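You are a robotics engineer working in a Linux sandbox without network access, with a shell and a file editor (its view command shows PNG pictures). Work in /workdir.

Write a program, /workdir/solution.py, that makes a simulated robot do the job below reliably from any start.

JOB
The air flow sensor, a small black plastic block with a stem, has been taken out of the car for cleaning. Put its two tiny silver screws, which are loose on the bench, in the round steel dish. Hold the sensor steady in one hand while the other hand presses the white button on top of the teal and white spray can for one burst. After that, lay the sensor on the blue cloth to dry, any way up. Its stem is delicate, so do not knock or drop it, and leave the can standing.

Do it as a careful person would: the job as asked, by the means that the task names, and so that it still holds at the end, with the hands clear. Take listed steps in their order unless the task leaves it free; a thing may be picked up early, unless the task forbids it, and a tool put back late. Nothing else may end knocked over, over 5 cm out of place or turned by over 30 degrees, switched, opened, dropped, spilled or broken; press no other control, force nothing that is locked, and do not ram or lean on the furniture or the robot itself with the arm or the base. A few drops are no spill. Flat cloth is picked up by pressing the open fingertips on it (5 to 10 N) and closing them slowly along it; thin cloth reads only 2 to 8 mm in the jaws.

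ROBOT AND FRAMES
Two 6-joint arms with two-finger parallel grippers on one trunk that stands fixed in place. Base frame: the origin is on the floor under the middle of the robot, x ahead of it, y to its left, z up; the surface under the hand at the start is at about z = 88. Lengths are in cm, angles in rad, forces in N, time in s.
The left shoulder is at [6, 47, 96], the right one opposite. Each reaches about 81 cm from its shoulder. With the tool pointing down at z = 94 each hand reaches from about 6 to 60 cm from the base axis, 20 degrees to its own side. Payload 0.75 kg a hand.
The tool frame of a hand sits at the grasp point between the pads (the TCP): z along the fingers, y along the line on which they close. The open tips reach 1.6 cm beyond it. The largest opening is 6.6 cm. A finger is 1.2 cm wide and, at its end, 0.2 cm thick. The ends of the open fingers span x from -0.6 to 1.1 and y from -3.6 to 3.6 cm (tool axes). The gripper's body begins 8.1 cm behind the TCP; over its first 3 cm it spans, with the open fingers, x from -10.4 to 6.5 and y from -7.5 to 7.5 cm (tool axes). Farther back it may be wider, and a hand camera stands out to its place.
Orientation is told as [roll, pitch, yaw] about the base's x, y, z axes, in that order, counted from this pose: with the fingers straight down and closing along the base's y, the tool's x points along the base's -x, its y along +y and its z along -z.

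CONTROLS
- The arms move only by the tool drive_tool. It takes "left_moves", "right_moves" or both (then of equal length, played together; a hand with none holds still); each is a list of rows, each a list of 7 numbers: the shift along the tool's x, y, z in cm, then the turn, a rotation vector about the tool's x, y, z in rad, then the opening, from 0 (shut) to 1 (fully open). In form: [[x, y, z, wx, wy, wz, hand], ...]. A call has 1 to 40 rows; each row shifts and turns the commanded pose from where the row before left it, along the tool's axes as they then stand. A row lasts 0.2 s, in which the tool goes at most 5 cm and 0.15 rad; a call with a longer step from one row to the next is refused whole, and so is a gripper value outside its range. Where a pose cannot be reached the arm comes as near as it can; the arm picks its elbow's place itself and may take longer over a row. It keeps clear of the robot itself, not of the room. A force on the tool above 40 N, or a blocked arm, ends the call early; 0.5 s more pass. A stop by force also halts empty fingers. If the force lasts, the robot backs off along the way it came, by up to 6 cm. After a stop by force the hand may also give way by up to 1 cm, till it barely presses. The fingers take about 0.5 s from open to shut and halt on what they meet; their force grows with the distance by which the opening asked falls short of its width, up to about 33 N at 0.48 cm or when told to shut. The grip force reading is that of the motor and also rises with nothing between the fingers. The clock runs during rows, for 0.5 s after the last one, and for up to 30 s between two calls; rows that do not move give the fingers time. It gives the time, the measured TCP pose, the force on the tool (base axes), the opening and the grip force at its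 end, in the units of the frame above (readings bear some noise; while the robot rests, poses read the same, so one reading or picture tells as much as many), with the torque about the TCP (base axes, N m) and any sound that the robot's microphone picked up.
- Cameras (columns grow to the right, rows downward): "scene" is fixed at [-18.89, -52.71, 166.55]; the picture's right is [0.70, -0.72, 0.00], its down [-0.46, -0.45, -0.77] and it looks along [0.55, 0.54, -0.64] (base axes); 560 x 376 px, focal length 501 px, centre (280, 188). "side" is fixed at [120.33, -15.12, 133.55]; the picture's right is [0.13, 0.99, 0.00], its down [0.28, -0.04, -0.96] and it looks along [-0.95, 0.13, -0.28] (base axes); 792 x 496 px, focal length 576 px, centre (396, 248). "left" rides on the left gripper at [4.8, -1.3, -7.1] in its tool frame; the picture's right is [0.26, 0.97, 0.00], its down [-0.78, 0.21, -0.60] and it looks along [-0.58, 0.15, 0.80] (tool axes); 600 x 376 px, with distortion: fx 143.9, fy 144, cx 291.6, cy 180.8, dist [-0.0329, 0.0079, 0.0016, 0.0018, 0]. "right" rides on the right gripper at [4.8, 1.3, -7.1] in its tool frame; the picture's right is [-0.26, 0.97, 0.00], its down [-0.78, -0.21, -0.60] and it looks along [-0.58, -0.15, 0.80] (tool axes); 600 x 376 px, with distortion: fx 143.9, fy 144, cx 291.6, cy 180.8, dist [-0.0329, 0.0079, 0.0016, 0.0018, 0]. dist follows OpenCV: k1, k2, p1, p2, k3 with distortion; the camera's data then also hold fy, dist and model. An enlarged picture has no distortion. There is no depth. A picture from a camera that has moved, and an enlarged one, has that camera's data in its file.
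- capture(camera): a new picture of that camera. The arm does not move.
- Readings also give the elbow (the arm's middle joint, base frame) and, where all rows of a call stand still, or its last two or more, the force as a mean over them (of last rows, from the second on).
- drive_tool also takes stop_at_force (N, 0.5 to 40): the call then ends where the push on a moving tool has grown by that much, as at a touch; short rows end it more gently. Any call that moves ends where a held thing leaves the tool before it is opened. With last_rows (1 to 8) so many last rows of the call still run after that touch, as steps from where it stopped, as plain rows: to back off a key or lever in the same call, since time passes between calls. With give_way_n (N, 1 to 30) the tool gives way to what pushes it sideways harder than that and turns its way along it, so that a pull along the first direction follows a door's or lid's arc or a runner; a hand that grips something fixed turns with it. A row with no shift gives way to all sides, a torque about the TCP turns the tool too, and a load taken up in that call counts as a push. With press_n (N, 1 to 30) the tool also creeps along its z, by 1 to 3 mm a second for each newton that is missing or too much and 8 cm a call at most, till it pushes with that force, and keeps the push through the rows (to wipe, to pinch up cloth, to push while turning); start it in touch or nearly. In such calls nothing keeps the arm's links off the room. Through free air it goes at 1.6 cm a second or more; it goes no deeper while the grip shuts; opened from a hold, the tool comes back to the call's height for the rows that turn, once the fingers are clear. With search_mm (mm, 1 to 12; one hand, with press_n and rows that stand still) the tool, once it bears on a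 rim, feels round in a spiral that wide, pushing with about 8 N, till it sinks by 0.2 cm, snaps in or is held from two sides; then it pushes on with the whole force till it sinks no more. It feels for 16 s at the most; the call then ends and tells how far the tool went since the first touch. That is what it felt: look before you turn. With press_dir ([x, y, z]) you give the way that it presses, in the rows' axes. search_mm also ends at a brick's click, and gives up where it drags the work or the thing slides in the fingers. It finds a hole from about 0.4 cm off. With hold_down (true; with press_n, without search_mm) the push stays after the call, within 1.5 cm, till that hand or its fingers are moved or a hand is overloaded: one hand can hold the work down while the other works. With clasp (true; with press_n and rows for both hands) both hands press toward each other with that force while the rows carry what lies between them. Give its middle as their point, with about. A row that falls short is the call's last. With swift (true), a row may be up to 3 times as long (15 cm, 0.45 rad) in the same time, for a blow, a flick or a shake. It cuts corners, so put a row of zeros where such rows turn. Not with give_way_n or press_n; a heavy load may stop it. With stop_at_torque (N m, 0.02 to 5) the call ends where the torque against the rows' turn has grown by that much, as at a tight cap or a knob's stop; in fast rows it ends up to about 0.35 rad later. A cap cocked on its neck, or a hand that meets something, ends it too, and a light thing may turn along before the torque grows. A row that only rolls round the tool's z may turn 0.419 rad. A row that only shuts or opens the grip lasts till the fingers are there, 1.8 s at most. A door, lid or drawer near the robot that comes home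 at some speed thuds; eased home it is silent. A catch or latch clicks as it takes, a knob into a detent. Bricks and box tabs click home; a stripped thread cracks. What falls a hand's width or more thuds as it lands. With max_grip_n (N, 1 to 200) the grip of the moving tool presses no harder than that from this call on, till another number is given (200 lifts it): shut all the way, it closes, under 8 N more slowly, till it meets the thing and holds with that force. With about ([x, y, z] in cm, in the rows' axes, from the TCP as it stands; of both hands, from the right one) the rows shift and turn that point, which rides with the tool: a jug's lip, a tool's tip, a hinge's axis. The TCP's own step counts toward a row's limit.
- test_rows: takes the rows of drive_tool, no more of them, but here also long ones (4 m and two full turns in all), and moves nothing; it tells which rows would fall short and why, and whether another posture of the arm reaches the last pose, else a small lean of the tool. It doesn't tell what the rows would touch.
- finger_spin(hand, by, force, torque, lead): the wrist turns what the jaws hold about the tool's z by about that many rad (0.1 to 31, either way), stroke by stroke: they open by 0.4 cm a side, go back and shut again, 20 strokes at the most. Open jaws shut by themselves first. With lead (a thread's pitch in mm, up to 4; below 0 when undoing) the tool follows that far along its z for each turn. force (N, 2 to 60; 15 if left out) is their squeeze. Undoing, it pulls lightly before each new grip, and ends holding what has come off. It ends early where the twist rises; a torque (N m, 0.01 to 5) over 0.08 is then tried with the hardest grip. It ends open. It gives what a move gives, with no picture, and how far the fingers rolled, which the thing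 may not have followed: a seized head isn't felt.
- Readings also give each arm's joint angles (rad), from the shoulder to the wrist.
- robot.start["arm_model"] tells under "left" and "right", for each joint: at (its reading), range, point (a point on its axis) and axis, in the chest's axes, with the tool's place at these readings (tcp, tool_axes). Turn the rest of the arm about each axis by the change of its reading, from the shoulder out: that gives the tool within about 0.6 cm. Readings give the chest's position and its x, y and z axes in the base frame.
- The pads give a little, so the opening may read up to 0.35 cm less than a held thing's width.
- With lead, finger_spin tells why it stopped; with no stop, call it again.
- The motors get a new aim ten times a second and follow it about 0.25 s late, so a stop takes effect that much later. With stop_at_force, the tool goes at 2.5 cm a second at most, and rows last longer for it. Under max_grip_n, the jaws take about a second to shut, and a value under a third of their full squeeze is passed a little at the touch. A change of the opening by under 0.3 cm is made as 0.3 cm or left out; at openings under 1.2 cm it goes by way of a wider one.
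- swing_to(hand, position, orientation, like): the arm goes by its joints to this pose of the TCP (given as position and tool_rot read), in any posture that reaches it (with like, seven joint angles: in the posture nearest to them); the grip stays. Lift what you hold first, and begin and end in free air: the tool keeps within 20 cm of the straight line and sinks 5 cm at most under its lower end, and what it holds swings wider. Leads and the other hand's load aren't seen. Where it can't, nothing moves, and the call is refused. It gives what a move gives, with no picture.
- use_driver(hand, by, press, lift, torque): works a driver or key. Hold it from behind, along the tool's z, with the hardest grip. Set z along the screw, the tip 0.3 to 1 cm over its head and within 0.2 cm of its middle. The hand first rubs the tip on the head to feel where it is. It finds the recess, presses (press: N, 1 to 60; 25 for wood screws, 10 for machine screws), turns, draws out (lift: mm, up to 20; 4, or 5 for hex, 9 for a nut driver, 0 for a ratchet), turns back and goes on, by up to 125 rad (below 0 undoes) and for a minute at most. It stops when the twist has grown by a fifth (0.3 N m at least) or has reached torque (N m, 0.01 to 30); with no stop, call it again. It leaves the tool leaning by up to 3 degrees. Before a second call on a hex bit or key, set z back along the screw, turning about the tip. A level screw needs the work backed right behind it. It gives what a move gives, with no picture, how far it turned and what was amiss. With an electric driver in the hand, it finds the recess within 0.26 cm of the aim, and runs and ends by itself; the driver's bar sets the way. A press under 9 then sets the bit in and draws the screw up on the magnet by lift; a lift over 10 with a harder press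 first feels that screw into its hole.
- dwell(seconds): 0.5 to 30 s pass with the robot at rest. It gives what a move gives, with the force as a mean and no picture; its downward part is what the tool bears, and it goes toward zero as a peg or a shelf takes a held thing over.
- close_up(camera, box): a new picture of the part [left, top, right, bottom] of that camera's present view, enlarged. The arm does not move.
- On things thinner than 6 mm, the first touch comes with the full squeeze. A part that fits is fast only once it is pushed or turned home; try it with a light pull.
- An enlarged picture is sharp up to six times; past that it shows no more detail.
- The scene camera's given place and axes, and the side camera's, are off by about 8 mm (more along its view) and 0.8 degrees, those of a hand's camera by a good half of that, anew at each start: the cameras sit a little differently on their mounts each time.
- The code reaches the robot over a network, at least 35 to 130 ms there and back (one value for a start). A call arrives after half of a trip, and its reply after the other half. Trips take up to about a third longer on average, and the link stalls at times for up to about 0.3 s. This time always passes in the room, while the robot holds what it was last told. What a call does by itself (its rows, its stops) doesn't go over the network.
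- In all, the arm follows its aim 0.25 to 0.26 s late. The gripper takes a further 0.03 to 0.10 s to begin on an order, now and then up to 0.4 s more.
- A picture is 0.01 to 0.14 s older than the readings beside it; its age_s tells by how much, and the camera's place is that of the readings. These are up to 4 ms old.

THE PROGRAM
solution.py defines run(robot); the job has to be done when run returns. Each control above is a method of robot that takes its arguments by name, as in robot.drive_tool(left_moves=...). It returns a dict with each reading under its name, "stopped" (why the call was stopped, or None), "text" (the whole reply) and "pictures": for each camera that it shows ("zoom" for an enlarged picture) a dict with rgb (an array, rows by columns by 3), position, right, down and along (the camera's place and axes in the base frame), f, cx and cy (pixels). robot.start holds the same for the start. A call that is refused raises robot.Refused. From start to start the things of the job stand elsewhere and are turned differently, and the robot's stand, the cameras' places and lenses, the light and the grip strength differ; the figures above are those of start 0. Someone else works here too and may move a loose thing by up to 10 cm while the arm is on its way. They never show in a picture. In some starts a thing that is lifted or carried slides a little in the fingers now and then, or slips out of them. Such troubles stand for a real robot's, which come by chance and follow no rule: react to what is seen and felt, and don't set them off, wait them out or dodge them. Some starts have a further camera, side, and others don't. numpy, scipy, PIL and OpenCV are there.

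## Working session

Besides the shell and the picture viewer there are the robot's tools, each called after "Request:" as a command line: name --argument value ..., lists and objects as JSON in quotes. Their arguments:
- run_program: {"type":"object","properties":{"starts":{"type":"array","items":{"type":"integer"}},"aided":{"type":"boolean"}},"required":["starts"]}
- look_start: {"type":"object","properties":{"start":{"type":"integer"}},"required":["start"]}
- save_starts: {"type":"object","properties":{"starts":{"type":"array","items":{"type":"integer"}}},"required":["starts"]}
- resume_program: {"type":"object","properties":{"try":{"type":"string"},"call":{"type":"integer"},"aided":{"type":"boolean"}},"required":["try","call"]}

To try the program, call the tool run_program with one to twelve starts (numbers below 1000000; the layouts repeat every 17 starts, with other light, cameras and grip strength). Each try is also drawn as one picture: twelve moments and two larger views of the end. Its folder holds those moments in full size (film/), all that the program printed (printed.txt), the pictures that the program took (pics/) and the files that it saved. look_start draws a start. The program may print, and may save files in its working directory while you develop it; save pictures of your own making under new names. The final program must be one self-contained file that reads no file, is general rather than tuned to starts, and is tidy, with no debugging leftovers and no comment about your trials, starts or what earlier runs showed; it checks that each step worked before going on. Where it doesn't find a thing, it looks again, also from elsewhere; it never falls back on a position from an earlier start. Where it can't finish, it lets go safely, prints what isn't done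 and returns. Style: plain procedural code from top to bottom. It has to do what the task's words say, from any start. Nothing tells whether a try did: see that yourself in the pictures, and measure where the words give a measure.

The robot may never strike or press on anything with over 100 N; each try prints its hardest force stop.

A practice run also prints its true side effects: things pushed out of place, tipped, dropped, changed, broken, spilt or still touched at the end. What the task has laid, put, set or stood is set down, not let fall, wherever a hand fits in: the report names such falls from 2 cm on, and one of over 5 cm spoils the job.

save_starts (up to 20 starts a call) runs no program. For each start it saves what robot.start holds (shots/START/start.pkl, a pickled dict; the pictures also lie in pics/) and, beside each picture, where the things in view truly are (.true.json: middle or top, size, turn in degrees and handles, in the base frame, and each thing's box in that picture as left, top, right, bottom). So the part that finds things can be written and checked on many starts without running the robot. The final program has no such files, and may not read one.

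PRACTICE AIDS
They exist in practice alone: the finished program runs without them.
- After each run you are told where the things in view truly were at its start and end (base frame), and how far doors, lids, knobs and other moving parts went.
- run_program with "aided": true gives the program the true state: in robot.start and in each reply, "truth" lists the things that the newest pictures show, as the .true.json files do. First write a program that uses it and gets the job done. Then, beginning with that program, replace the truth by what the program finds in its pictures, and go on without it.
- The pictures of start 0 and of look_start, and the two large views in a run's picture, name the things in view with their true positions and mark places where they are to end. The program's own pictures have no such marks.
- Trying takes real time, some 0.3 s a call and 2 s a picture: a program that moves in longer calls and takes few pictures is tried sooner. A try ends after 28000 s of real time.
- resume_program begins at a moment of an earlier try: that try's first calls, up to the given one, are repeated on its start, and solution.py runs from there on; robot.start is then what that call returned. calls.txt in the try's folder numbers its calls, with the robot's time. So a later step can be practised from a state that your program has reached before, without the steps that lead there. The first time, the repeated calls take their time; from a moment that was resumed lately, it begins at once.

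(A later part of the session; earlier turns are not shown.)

Request:
run_program --starts '[0]' --aided true

```text
start 0: the program ran to its end; ended at 1 s after 10 calls; force stops 0; side effects: none; picture: runs/002_start0/film.png
truly, at the start (base frame, cm): cross-head screw middle [26.1, -5.8, 88.9], turned -79.0 degrees; steel parts dish middle [52.2, 12.6, 90.1], turned 128.0 degrees; cross-head screw middle [37.7, 1.0, 88.9], turned -1.0 degrees; air flow sensor middle [31.7, -29.6, 91.0], turned -43.0 degrees; spray button middle [37.0, -13.0, 107.3], slid to -0.0 (shut 0.0, open 0.3); shop cloth middle [53.0, -16.0, 88.1], its own corners [[42.1, -7.2, 88.1], [44.3, -26.9, 88.1], [64.0, -24.9, 88.3], [61.9, -5.0, 88.1]], 100% lying open; cross-head screwdriver middle [42.9, -56.8, 89.3], turned -82.0 degrees; torch middle [50.7, -58.0, 90.2], turned -78.0 degrees; sensor cleaner can middle [37.0, -13.0, 97.1], turned -90.0 degrees; data key middle [58.1, 30.0, 90.7], slid to -0.0 (shut 0.0, open 0.2); read key middle [61.1, 31.7, 90.7], slid to -0.0 (shut 0.0, open 0.2); pliers middle [62.5, -50.0, 88.8], turned 80.0 degrees; erase key middle [61.1, 28.3, 90.7], slid to -0.0 (shut 0.0, open 0.2); fault code reader middle [62.3, 30.0, 89.1], turned -90.0 degrees
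truly, at the end (base frame, cm): cross-head screw middle [26.1, -5.8, 88.9], turned -79.0 degrees; steel parts dish middle [52.2, 12.6, 90.1], turned 128.0 degrees; cross-head screw middle [37.7, 1.0, 88.9], turned -1.0 degrees; air flow sensor middle [31.7, -29.6, 91.0], turned -43.0 degrees; spray button middle [37.0, -13.0, 107.3], slid to -0.0 (shut 0.0, open 0.3); shop cloth middle [53.0, -16.0, 88.1], its own corners [[42.1, -7.2, 88.1], [44.3, -26.9, 88.1], [64.0, -24.9, 88.3], [61.9, -5.0, 88.1]], 100% lying open; cross-head screwdriver middle [42.9, -56.8, 89.3], turned -82.0 degrees; torch middle [50.7, -58.0, 90.2], turned -78.0 degrees; sensor cleaner can middle [37.0, -13.0, 97.1], turned -90.0 degrees; data key middle [58.1, 30.0, 90.7], slid to -0.0 (shut 0.0, open 0.2); read key middle [61.1, 31.7, 90.7], slid to -0.0 (shut 0.0, open 0.2); pliers middle [62.5, -50.0, 88.8], turned 80.0 degrees; erase key middle [61.1, 28.3, 90.7], slid to -0.0 (shut 0.0, open 0.2); fault code reader middle [62.3, 30.0, 89.1], turned -90.0 degrees
truly, parts that move: spray button slides from 0 (shut) to 3 (open) mm: -0 at the start, -0 to -0 on the way, -0 at the end; data key slides from 0 (shut) to 2 (open) mm: -0 at the start, -0 to -0 on the way, -0 at the end; read key slides from 0 (shut) to 2 (open) mm: -0 at the start, -0 to -0 on the way, -0 at the end; erase key slides from 0 (shut) to 2 (open) mm: -0 at the start, -0 to -0 on the way, -0 at the end
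04,  0.5371, -0.6392]), 'f': 2924.9, 'cx': -338.3, 'cy': -622.8, 'age_s': 0.13, 'rgb': (376, 560, 3)} None 5.83 times; it has an f, cx and cy of its own
scene spray button (np.float64(339.15143785206885), np.float64(200.69929094055513)) {'position': array([-18.89, -52.71, 166.55]), 'right': array([ 0.6984, -0.7157,  0.    ]), 'down': array([-0.4574, -0.4464, -0.7691]), 'along': array([ 0.5504,  0.5371, -0.6392]), 'f': 2924.9, 'cx': -64.2, 'cy': 118.0, 'age_s': 0.12, 'rgb': (376, 560, 3)} None 5.83 times; it has an f, cx and cy of its own
side cross-head screw (np.float64(378.26449605898716), np.float64(340.73963629790273)) {'position': array([120.33, -15.12, 133.55]), 'right': array([0.1318, 0.9913, 0.    ]), 'down': array([ 0.2751, -0.0366, -0.9607]), 'along': array([-0.9524,  0.1266, -0.2775]), 'f': 4464.8, 'cx': 535.5, 'cy': -465.0, 'age_s': 0.134, 'rgb': (496, 792, 3)} None 7.75 times; it has an f, cx and cy of its own
side steel parts dish (np.float64(528.4667817141476), np.float64(405.4287470965148)) {'position': array([120.33, -15.12, 133.55]), 'right': array([0.1318, 0.9913, 0.    ]), 'down': array([ 0.2751, -0.0366, -0.9607]), 'along': array([-0.9524,  0.1266, -0.2775]), 'f': 2381.2, 'cx': -149.6, 'cy': -400.9, 'age_s': 0.124, 'rgb': (496, 792, 3)} None 4.13 times; it has an f, cx and cy of its own
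side cross-head screw (np.float64(427.481872748468), np.float64(369.08538697054735)) {'position': array([120.33, -15.12, 133.55]), 'right': array([0.1318, 0.9913, 0.    ]), 'down': array([ 0.2751, -0.0366, -0.9607]), 'along': array([-0.9524,  0.1266, -0.2775]), 'f': 4464.8, 'cx': 155.8, 'cy': -689.8, 'age_s': 0.124, 'rgb': (496, 792, 3)} None 7.75 times; it has an f, cx and cy of its own
side air flow sensor (np.float64(237.08787369192666), np.float64(351.91907275669155)) {'position': array([120.33, -15.12, 133.55]), 'right': array([0.1318, 0.9913, 0.    ]), 'down': array([ 0.2751, -0.0366, -0.9607]), 'along': array([-0.9524,  0.1266, -0.2775]), 'f': 4464.8, 'cx': 1628.2, 'cy': -550.2, 'age_s': 0.114, 'rgb': (496, 792, 3)} None 7.75 times; it has an f, cx and cy of its own
side spray button (np.float64(337.13254665274997), np.float64(262.6927730748284)) {'position': array([120.33, -15.12, 133.55]), 'right': array([0.1318, 0.9913, 0.    ]), 'down': array([ 0.2751, -0.0366, -0.9607]), 'along': array([-0.9524,  0.1266, -0.2775]), 'f': 4464.8, 'cx': 853.2, 'cy': 139.5, 'age_s': 0.137, 'rgb': (496, 792, 3)} None 7.75 times; it has an f, cx and cy of its own
```

```bash
cd /workdir; ls -R runs/002_start0 | head -60; cat runs/002_start0/calls.txt; cat > dev/mont.py <<'E'
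import sys,cv2,numpy as np
def mont(files,out,cols=3,w=560,h=None,label=True):
    ims=[]
    for f in files:
        im=cv2.imread(f) if isinstance(f,str) else f
        hh=h or int(w*376/600)
        s=min(w/im.shape[1],hh/im.shape[0]); im=cv2.resize(im,None,fx=s,fy=s,interpolation=cv2.INTER_AREA if s<1 else cv2.INTER_CUBIC)
        c=np.zeros((hh,w,3),np.uint8); c[:min(hh,im.shape[0]),:min(w,im.shape[1])]=im[:hh,:w]
        if label and isinstance(f,str): cv2.putText(c,f.split('/')[-1][:-4],(3,14),0,0.5,(0,255,255),1)
        ims.append(c)
    while len(ims)%cols: ims.append(ims[0]*0)
    cv2.imwrite(out,np.vstack([np.hstack(ims[i:i+cols]) for i in range(0,len(ims),cols)]))
if __name__=='__main__':
    mont(sys.argv[4:],sys.argv[1],int(sys.argv[2]),int(sys.argv[3]))
E
python3 dev/mont.py dev/m.png 3 560 runs/002_start0/pics/*zoom*.png
```

```text
runs/002_start0:
calls.txt
film
film.png
pics
printed.txt
solution.py

runs/002_start0/film:
00_0s.png
01_0s.png
02_0s.png
03_0s.png
04_0s.png
05_0s.png
06_1s.png
07_1s.png
08_1s.png
09_1s.png
10_1s.png
11_1s.png

runs/002_start0/pics:
000_left.json
000_left.png
000_right.json
000_right.png
000_scene.json
000_scene.png
000_side.json
000_side.png
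001_zoom.json
001_zoom.png
002_zoom.json
002_zoom.png
003_zoom.json
003_zoom.png
004_zoom.json
004_zoom.png
005_zoom.json
005_zoom.png
006_zoom.json
006_zoom.png
007_zoom.json
007_zoom.png
008_zoom.json
008_zoom.png
009_zoom.json
009_zoom.png
010_zoom.json
010_zoom.png
1 0.1 s close_up
2 0.2 s close_up
3 0.2 s close_up
4 0.3 s close_up
5 0.4 s close_up
6 0.5 s close_up
7 0.6 s close_up
8 0.7 s close_up
9 0.8 s close_up
10 0.9 s close_up
```

View /workdir/dev/m.png

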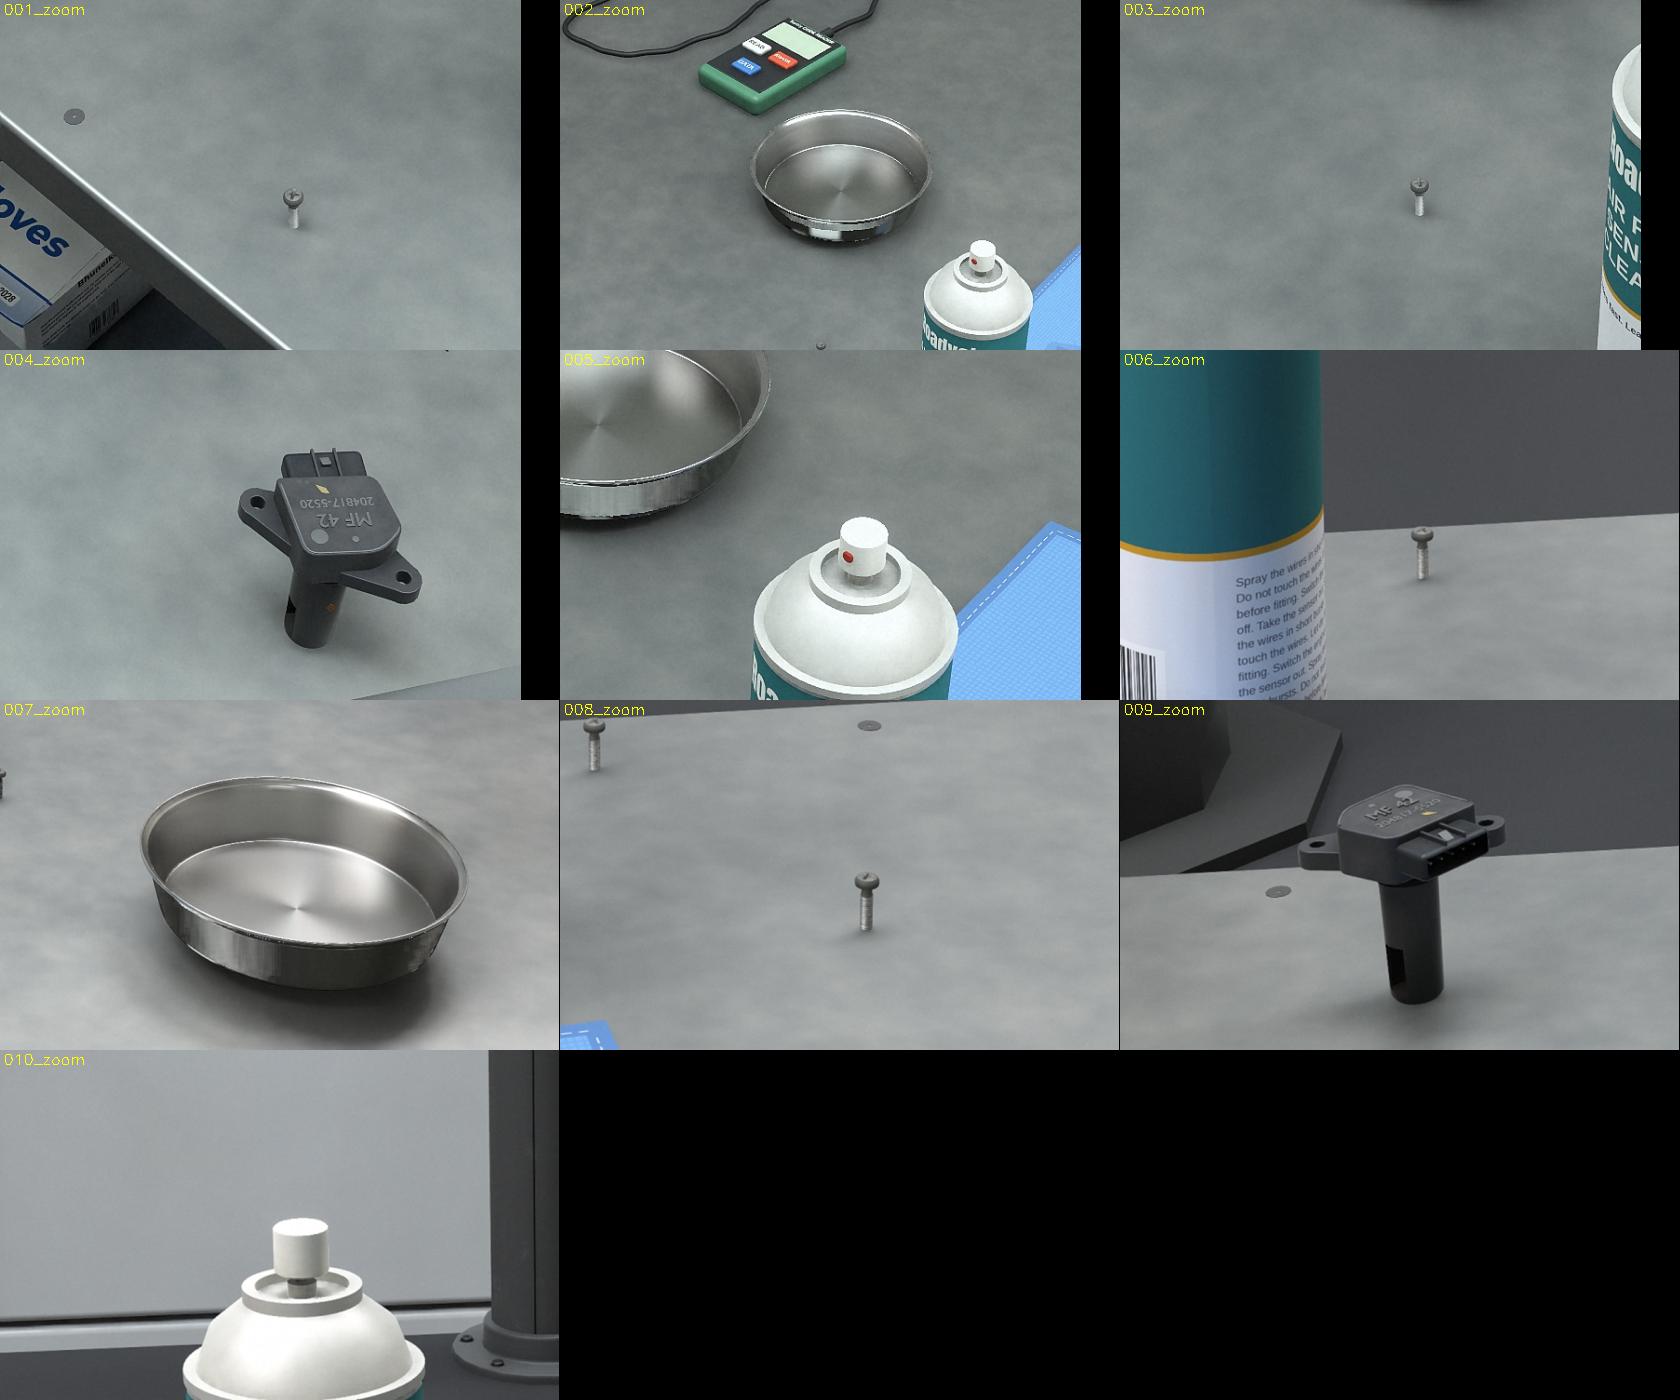

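```bash
cd /workdir; cat > solution.py <<'E'
import numpy as np, cv2, time, pickle
from scipy.spatial.transform import Rotation as Rot
R0=np.diag([-1.,1.,-1.])
def rmat(rpy): return Rot.from_euler('xyz',rpy).as_matrix()@R0
LOG=[]
def run(robot):
    s=robot.start
    cmd={h:[np.array(s[h+'_position']),rmat(s[h+'_tool_rot'])] for h in ('left','right')}
    def go(h,p,R,g=1,hold=0,step=3,**k):
        p0,Rc=cmd[h]; p=np.array(p,float)
        w=Rot.from_matrix(Rc.T@R).as_rotvec()
        n=int(max(1,np.ceil(np.linalg.norm(p-p0)/step),np.ceil(np.linalg.norm(w)/0.12)))
        rows=[]
        for i in range(n):
            rows.append([*(Rc.T@(p-p0)/n),*(w/n),g]); Rc=Rc@Rot.from_rotvec(w/n).as_matrix()
        rows+=[[0,0,0,0,0,0,g]]*hold
        r=robot.drive_tool(**{h+'_moves':[list(map(float,x)) for x in rows]},**k)
        cmd[h]=[p,R]
        print(h,'cmd',p.round(2),'err',(np.array(r[h+'_position'])-p).round(2),'rot',Rot.from_matrix(rmat(r[h+'_tool_rot'])@R.T).as_rotvec().round(3),'F',r[h+'_wrist_force'],'w',r[h+'_gripper_width'],r[h+'_grasp_force'],r['stopped'],r['time_s'],list(r.get('pictures',{})))
        LOG.append(r)
        return r
    def cap(h):
        r=robot.capture(camera=h); LOG.append(r); return r
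    def zoom(h,b):
        r=robot.close_up(camera=h,box=b); LOG.append(r); return r
    R=rmat([0,0,-0.7])
    r=go('left',[36,20,112],R); print(r['text']); print([k for k in r])
    r=go('left',[36,20,112],R,hold=3)
    r=cap('left'); print([k for k in r]); print(r['text']); print(r.get('truth'))
    go('left',[37.7,5,105],R); cap('left')
    go('left',[37.7,1,100],R); cap('left')
    go('left',[37.7,1,95],R); cap('left'); zoom('left',[200,80,400,205])
    go('left',[37.7,1,95],R,g=0,hold=3); cap('left'); zoom('left',[200,80,400,205])
    go('left',[37.7,1,95],R,g=0.4,hold=3); cap('left'); zoom('left',[200,80,400,205])
    for d in [0.1,0.2,0.3,0.4,0.6,0.8,0.6,0.4,0.2,0]:
        go('left',[37.7+d,1,95],R,g=0.4)
    for d in [0.1,0.2,0.3,0.4,0.6,0.8,0.6,0.4,0.2,0]:
        go('left',[37.7,1,95-d],R,g=0.4)
    go('left',[37.7,1,92],R,g=0.4); cap('left'); zoom('left',[200,80,400,205])
    R=rmat([0,0,0])
    go('right',[31.7,-35,110],R); cap('right')
    go('right',[31.7,-29.6,102],R); cap('right'); zoom('right',[200,50,400,175])
    go('right',[31.7,-29.6,102],R,g=0,hold=3); cap('right'); zoom('right',[200,80,400,205])
    pickle.dump(LOG,open('log.pkl','wb'))
E
```

```text
(no output)
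```

Request:
run_program --starts '[0]' --aided true

```text
start 0: the program ran to its end; ended at 34 s after 47 calls; force stops 0; side effects: none; picture: runs/003_start0/film.png
truly, at the start (base frame, cm): cross-head screw middle [26.1, -5.8, 88.9], turned -79.0 degrees; steel parts dish middle [52.2, 12.6, 90.1], turned 128.0 degrees; cross-head screw middle [37.7, 1.0, 88.9], turned -1.0 degrees; air flow sensor middle [31.7, -29.6, 91.0], turned -43.0 degrees; spray button middle [37.0, -13.0, 107.3], slid to -0.0 (shut 0.0, open 0.3); shop cloth middle [53.0, -16.0, 88.1], its own corners [[42.1, -7.2, 88.1], [44.3, -26.9, 88.1], [64.0, -24.9, 88.3], [61.9, -5.0, 88.1]], 100% lying open; cross-head screwdriver middle [42.9, -56.8, 89.3], turned -82.0 degrees; torch middle [50.7, -58.0, 90.2], turned -78.0 degrees; sensor cleaner can middle [37.0, -13.0, 97.1], turned -90.0 degrees; data key middle [58.1, 30.0, 90.7], slid to -0.0 (shut 0.0, open 0.2); read key middle [61.1, 31.7, 90.7], slid to -0.0 (shut 0.0, open 0.2); pliers middle [62.5, -50.0, 88.8], turned 80.0 degrees; erase key middle [61.1, 28.3, 90.7], slid to -0.0 (shut 0.0, open 0.2); fault code reader middle [62.3, 30.0, 89.1], turned -90.0 degrees
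truly, at the end (base frame, cm): cross-head screw middle [26.1, -5.8, 88.9], turned -79.0 degrees; steel parts dish middle [52.2, 12.6, 90.1], turned 128.0 degrees; cross-head screw middle [37.7, 1.0, 88.9], turned -1.0 degrees; air flow sensor middle [31.7, -29.6, 91.0], turned -43.0 degrees; spray button middle [37.0, -13.0, 107.3], slid to -0.0 (shut 0.0, open 0.3); shop cloth middle [53.0, -16.0, 88.1], its own corners [[42.1, -7.2, 88.1], [44.3, -26.9, 88.1], [64.0, -24.9, 88.3], [61.9, -5.0, 88.1]], 100% lying open; sensor cleaner can middle [37.0, -13.0, 97.1], turned -90.0 degrees; data key middle [58.1, 30.0, 90.7], slid to -0.0 (shut 0.0, open 0.2); cross-head screwdriver middle [42.9, -56.8, 89.3], turned -82.0 degrees; erase key middle [61.1, 28.3, 90.7], slid to -0.0 (shut 0.0, open 0.2); fault code reader middle [62.3, 30.0, 89.1], turned -90.0 degrees; torch middle [50.7, -58.0, 90.2], turned -78.0 degrees; read key middle [61.1, 31.7, 90.7], slid to -0.0 (shut 0.0, open 0.2); cross-head screwdriver middle [70.6, -22.3, 89.3], turned -104.0 degrees; pliers middle [62.5, -50.0, 88.8], turned 80.0 degrees
truly, parts that move: spray button slides from 0 (shut) to 3 (open) mm: -0 at the start, -0 to -0 on the way, -0 at the end; data key slides from 0 (shut) to 2 (open) mm: -0 at the start, -0 to -0 on the way, -0 at the end; read key slides from 0 (shut) to 2 (open) mm: -0 at the start, -0 to -0 on the way, -0 at the end; erase key slides from 0 (shut) to 2 (open) mm: -0 at the start, -0 to -0 on the way, -0 at the end
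1.2 ] rot [ 0.035  0.016 -0.   ] F [-4.9, 7.0, -6.4] w 2.6 0.1 None 15.3 []
left cmd [38.3  1.  95. ] err [-0.12  0.85 -0.79] rot [ 0.029  0.012 -0.   ] F [-9.8, 12.1, -7.6] w 2.6 0.1 None 16.1 []
left cmd [38.5  1.  95. ] err [-0.11  0.76 -0.15] rot [ 0.019  0.006 -0.   ] F [-14.1, 19.0, -6.6] w 2.6 0.0 None 16.9 []
left cmd [38.3  1.  95. ] err [ 0.05  0.9  -0.45] rot [ 0.028  0.008 -0.   ] F [12.9, -16.3, 4.9] w 2.6 0.1 None 17.6 []
left cmd [38.1  1.  95. ] err [ 0.21  0.93 -0.77] rot [ 0.031  0.01  -0.   ] F [14.2, -18.7, 6.0] w 2.6 0.1 None 18.4 []
left cmd [37.9  1.  95. ] err [ 0.18  0.96 -1.21] rot [ 0.038  0.016 -0.001] F [18.0, -23.2, 4.4] w 2.6 0.0 None 19.2 []
left cmd [37.7  1.  95. ] err [ 0.22  1.01 -1.54] rot [ 0.043  0.019 -0.002] F [19.4, -26.7, 4.0] w 2.6 0.1 None 20.0 []
left cmd [37.7  1.  94.9] err [ 0.17  0.98 -1.43] rot [ 0.043  0.019 -0.002] F [17.9, -25.0, 4.1] w 2.6 0.1 None 20.8 []
left cmd [37.7  1.  94.8] err [ 0.18  0.96 -1.53] rot [ 0.043  0.019 -0.002] F [19.5, -27.3, 3.7] w 2.6 0.0 None 21.6 []
left cmd [37.7  1.  94.7] err [ 0.14  0.92 -1.47] rot [ 0.042  0.017 -0.002] F [19.4, -26.8, 3.9] w 2.6 0.0 None 22.4 []
left cmd [37.7  1.  94.6] err [ 0.13  0.94 -1.55] rot [ 0.043  0.019 -0.002] F [19.5, -26.3, 3.1] w 2.6 0.1 None 23.2 []
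left cmd [37.7  1.  94.4] err [ 0.1   0.99 -1.59] rot [ 0.045  0.019 -0.001] F [16.4, -21.1, 1.0] w 2.6 0.0 None 24.0 []
left cmd [37.7  1.  94.2] err [ 0.08  0.96 -1.52] rot [ 0.043  0.019 -0.002] F [19.3, -25.2, 3.1] w 2.6 0.1 None 24.8 []
left cmd [37.7  1.  94.4] err [ 0.08  0.95 -1.7 ] rot [ 0.043  0.019 -0.002] F [-0.1, -0.2, -6.0] w 2.6 0.0 None 25.5 []
left cmd [37.7  1.  94.6] err [ 0.12  0.94 -1.6 ] rot [ 0.042  0.017 -0.002] F [-3.3, 4.5, -7.8] w 2.6 0.1 None 26.3 []
left cmd [37.7  1.  94.8] err [ 0.1   0.96 -1.76] rot [ 0.043  0.019 -0.001] F [3.5, -5.1, -5.8] w 2.6 0.1 None 27.1 []
left cmd [37.7  1.  95. ] err [ 0.05  1.04 -1.85] rot [ 0.047  0.02  -0.003] F [-0.9, 1.7, -8.5] w 2.6 0.1 None 27.9 []
left cmd [37.7  1.  92. ] err [ 0.02  0.99 -1.4 ] rot [ 0.042  0.017 -0.002] F [18.3, -23.9, 1.6] w 2.6 0.0 None 28.7 []
right cmd [ 31.7 -35.  110. ] err [-0.08 -0.16  0.61] rot [ 0.    -0.016  0.   ] F [1.7, 1.5, 8.4] w 6.59 0.0 None 30.5 []
right cmd [ 31.7 -29.6 102. ] err [-0.15 -0.27  0.4 ] rot [ 0.    -0.014  0.   ] F [2.4, 0.2, 7.9] w 6.59 0.1 None 31.9 []
right cmd [ 31.7 -29.6 102. ] err [-0.1  -0.24  0.13] rot [-0.005 -0.009 -0.   ] F [1.4, 0.5, 5.5] w 0.0 23.8 None 33.9 []
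```

```bash
cd /workdir; head -c 7000 runs/003_start0/printed.txt | cut -c1-420; ls runs/003_start0/pics runs/003_start0; python3 dev/mont.py dev/m.png 3 600 $(ls runs/003_start0/pics/*.png | grep -v 000_)
```

```text
left cmd [ 36.  20. 112.] err [-0.06  0.08 -0.28] rot [ 0.007 -0.002  0.013] F [-11.0, 11.1, -11.9] w 6.59 0.1 None 2.6 []
time_s: 2.6
left_position: [35.94, 20.08, 111.72]
left_tool_rot: [0.007, 0.003, -0.687]
left_wrist_force: [-11.0, 11.1, -11.9]
left_ft_torque: [-0.28, -0.36, 0.05]
left_gripper_width: 6.59
left_grasp_force: 0.1
left_joint angles: [0.737, 0.182, 0.0, 1.145, -0.007, 1.822, 0.045]
left_elbow: [14.42, 39.41, 124.4]
right_position: [30.04, -47.04, 115.81]
right_tool_rot: [0.0, 0.009, 0.002]
right_wrist_force: [0.0, -1.0, 1.0]
right_ft_torque: [0.02, 0.03, 0.05]
right_gripper_width: 6.59
right_grasp_force: 0.0
right_joint angles: [-0.002, -0.335, 0.0, 1.585, 0.0, 1.901, -0.003]
right_elbow: [1.79, -47.0, 126.3]
left joints allow a turn about the tool's z of: [2.967, -2.967]
chest position: [0.0, 0.01, 95.99]
chest axes: [[1.0, 0.0, 0.0], [0.0, 1.0, 0.0], [0.0, 0.0, 1.0]]
['stopped', 'text', 'time_s', 'left_position', 'left_tool_rot', 'left_wrist_force', 'left_ft_torque', 'left_gripper_width', 'left_grasp_force', 'left_joint angles', 'left_elbow', 'right_position', 'right_tool_rot', 'right_wrist_force', 'right_ft_torque', 'right_gripper_width', 'right_grasp_force', 'right_joint angles', 'right_elbow', "left joints allow a turn about the tool's z of", 'chest position', 'chest axes', 't
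left cmd [ 36.  20. 112.] err [-0.04 -0.05 -0.25] rot [ 0.008 -0.001  0.01 ] F [-11.5, 11.2, -10.5] w 6.59 0.1 None 4.0 []
['stopped', 'text', 'taken', 'truth', 'pictures']
taken
[{'name': 'cross-head screw', 'centre': [26.1, -5.8, 88.9], 'size': [0.7, 0.6, 1.7], 'yaw': -79.0, 'tilt': 0, 'foot_top_z': [88.0, 89.7]}, {'name': 'steel parts dish', 'centre': [52.2, 12.6, 90.1], 'size': [15.0, 14.6, 4.2], 'yaw': 128.0, 'tilt': 0, 'foot_top_z': [88.0, 92.2]}, {'name': 'air flow sensor', 'centre': [31.7, -29.6, 91.0], 'size': [5.0, 4.8, 6.1], 'yaw': -43.0, 'tilt': 0, 'foot_top_z': [88.0, 94.1]}, {'n
left cmd [ 37.7   5.  105. ] err [ 0.09  0.16 -0.34] rot [ 0.009 -0.001 -0.003] F [-15.8, 21.8, -11.4] w 6.59 0.2 None 5.9 []
left cmd [ 37.7   1.  100. ] err [0.07 0.95 0.6 ] rot [ 0.009 -0.001 -0.003] F [-2.8, 5.3, 2.5] w 6.59 0.0 None 7.2 []
left cmd [37.7  1.  95. ] err [ 0.1   0.9  -1.84] rot [ 0.045  0.024 -0.003] F [20.3, -28.5, 2.7] w 6.59 0.2 None 8.2 []
left cmd [37.7  1.  95. ] err [ 0.1   0.9  -1.81] rot [ 0.044  0.022 -0.   ] F [12.0, -16.5, -0.5] w 0.0 24.5 None 10.2 []
left cmd [37.7  1.  95. ] err [ 0.08  0.91 -1.76] rot [ 0.043  0.021 -0.   ] F [17.9, -25.3, 2.2] w 2.6 0.0 None 11.9 []
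left cmd [37.8  1.  95. ] err [-0.02  0.9  -1.73] rot [ 0.041  0.023 -0.   ] F [-1.4, 1.9, -6.7] w 2.6 0.1 None 12.9 []
left cmd [37.9  1.  95. ] err [-0.    0.82 -1.3 ] rot [ 0.036  0.018 -0.   ] F [-5.8, 8.6, -7.9] w 2.6 0.2 None 13.7 []
left cmd [38.  1. 95.] err [-0.08  0.82 -1.25] rot [ 0.036  0.018 -0.   ] F [-4.6, 7.4, -7.7] w 2.6 0.0 None 14.5 []
left cmd [38.1  1.  95. ] err [-0.09  0.88 -1.2 ] rot [ 0.035  0.016 -0.   ] F [-4.9, 7.0, -6.4] w 2.6 0.1 None 15.3 []
left cmd [38.3  1.  95. ] err [-0.12  0.85 -0.79] rot [ 0.029  0.012 -0.   ] F [-9.8, 12.1, -7.6] w 2.6 0.1 None 16.1 []
left cmd [38.5  1.  95. ] err [-0.11  0.76 -0.15] rot [ 0.019  0.006 -0.   ] F [-14.1, 19.0, -6.6] w 2.6 0.0 None 16.9 []
left cmd [38.3  1.  95. ] err [ 0.05  0.9  -0.45] rot [ 0.028  0.008 -0.   ] F [12.9, -16.3, 4.9] w 2.6 0.1 None 17.6 []
left cmd [38.1  1.  95. ] err [ 0.21  0.93 -0.77] rot [ 0.031  0.01  -0.   ] F [14.2, -18.7, 6.0] w 2.6 0.1 None 18.4 []
left cmd [37.9  1.  95. ] err [ 0.18  0.96 -1.21] rot [ 0.038  0.016 -0.001] F [18.0, -23.2, 4.4] w 2.6 0.0 None 19.2 []
left cmd [37.7  1.  95. ] err [ 0.22  1.01 -1.54] rot [ 0.043  0.019 -0.002] F [19.4, -26.7, 4.0] w 2.6 0.1 None 20.0 []
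left cmd [37.7  1.  94.9] err [ 0.17  0.98 -1.43] rot [ 0.043  0.019 -0.002] F [17.9, -25.0, 4.1] w 2.6 0.1 None 20.8 []
left cmd [37.7  1.  94.8] err [ 0.18  0.96 -1.53] rot [ 0.043  0.019 -0.002] F [19.5, -27.3, 3.7] w 2.6 0.0 None 21.6 []
left cmd [37.7  1.  94.7] err [ 0.14  0.92 -1.47] rot [ 0.042  0.017 -0.002] F [19.4, -26.8, 3.9] w 2.6 0.0 None 22.4 []
left cmd [37.7  1.  94.6] err [ 0.13  0.94 -1.55] rot [ 0.043  0.019 -0.002] F [19.5, -26.3, 3.1] w 2.6 0.1 None 23.2 []
left cmd [37.7  1.  94.4] err [ 0.1   0.99 -1.59] rot [ 0.045  0.019 -0.001] F [16.4, -21.1, 1.0] w 2.6 0.0 None 24.0 []
left cmd [37.7  1.  94.2] err [ 0.08  0.96 -1.52] rot [ 0.043  0.019 -0.002] F [19.3, -25.2, 3.1] w 2.6 0.1 None 24.8 []
left cmd [37.7  1.  94.4] err [ 0.08  0.95 -1.7 ] rot [ 0.043  0.019 -0.002] F [-0.1, -0.2, -6.0] w 2.6 0.0 None 25.5 []
left cmd [37.7  1.  94.6] err [ 0.12  0.94 -1.6 ] rot [ 0.042  0.017 -0.002] F [-3.3, 4.5, -7.8] w 2.6 0.1 None 26.3 []
left cmd [37.7  1.  94.8] err [ 0.1   0.96 -1.76] rot [ 0.043  0.019 -0.001] F [3.5, -5.1, -5.8] w 2.6 0.1 None 27.1 []
left cmd [37.7  1.  95. ] err [ 0.05  1.04 -1.85] rot [ 0.047  0.02  -0.003] F [-0.9, 1.7, -8.5] w 2.6 0.1 None 27.9 []
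left cmd [37.7  1.  92. ] err [ 0.02  0.99 -1.4 ] rot [ 0.042  0.017 -0.002] F [18.3, -23.9, 1.6] w 2.6 0.0 None 28.7 []
right cmd [ 31.7 -35.  110. ] err [-0.08 -0.16  0.61] rot [ 0.    -0.016  0.   ] F [1.7, 1.5, 8.4] w 6.59 0.0 None 30.5 []
right cmd [ 31.7 -29.6 102. ] err [-0.15 -0.27  0.4 ] rot [ 0.    -0.014  0.   ] F 
runs/003_start0:
calls.txt
film
film.png
log.pkl
pics
printed.txt
solution.py

runs/003_start0/pics:
000_left.json
000_left.png
000_right.json
000_right.png
000_scene.json
000_scene.png
000_side.json
000_side.png
003_left.json
003_left.png
006_left.json
006_left.png
008_left.json
008_left.png
010_left.json
010_left.png
011_zoom.json
011_zoom.png
013_left.json
013_left.png
014_zoom.json
014_zoom.png
017_left.json
017_left.png
018_zoom.json
018_zoom.png
043_left.json
043_left.png
044_zoom.json
044_zoom.png
046_right.json
046_right.png
048_right.json
048_right.png
049_zoom.json
049_zoom.png
052_right.json
052_right.png
053_zoom.json
053_zoom.png
```

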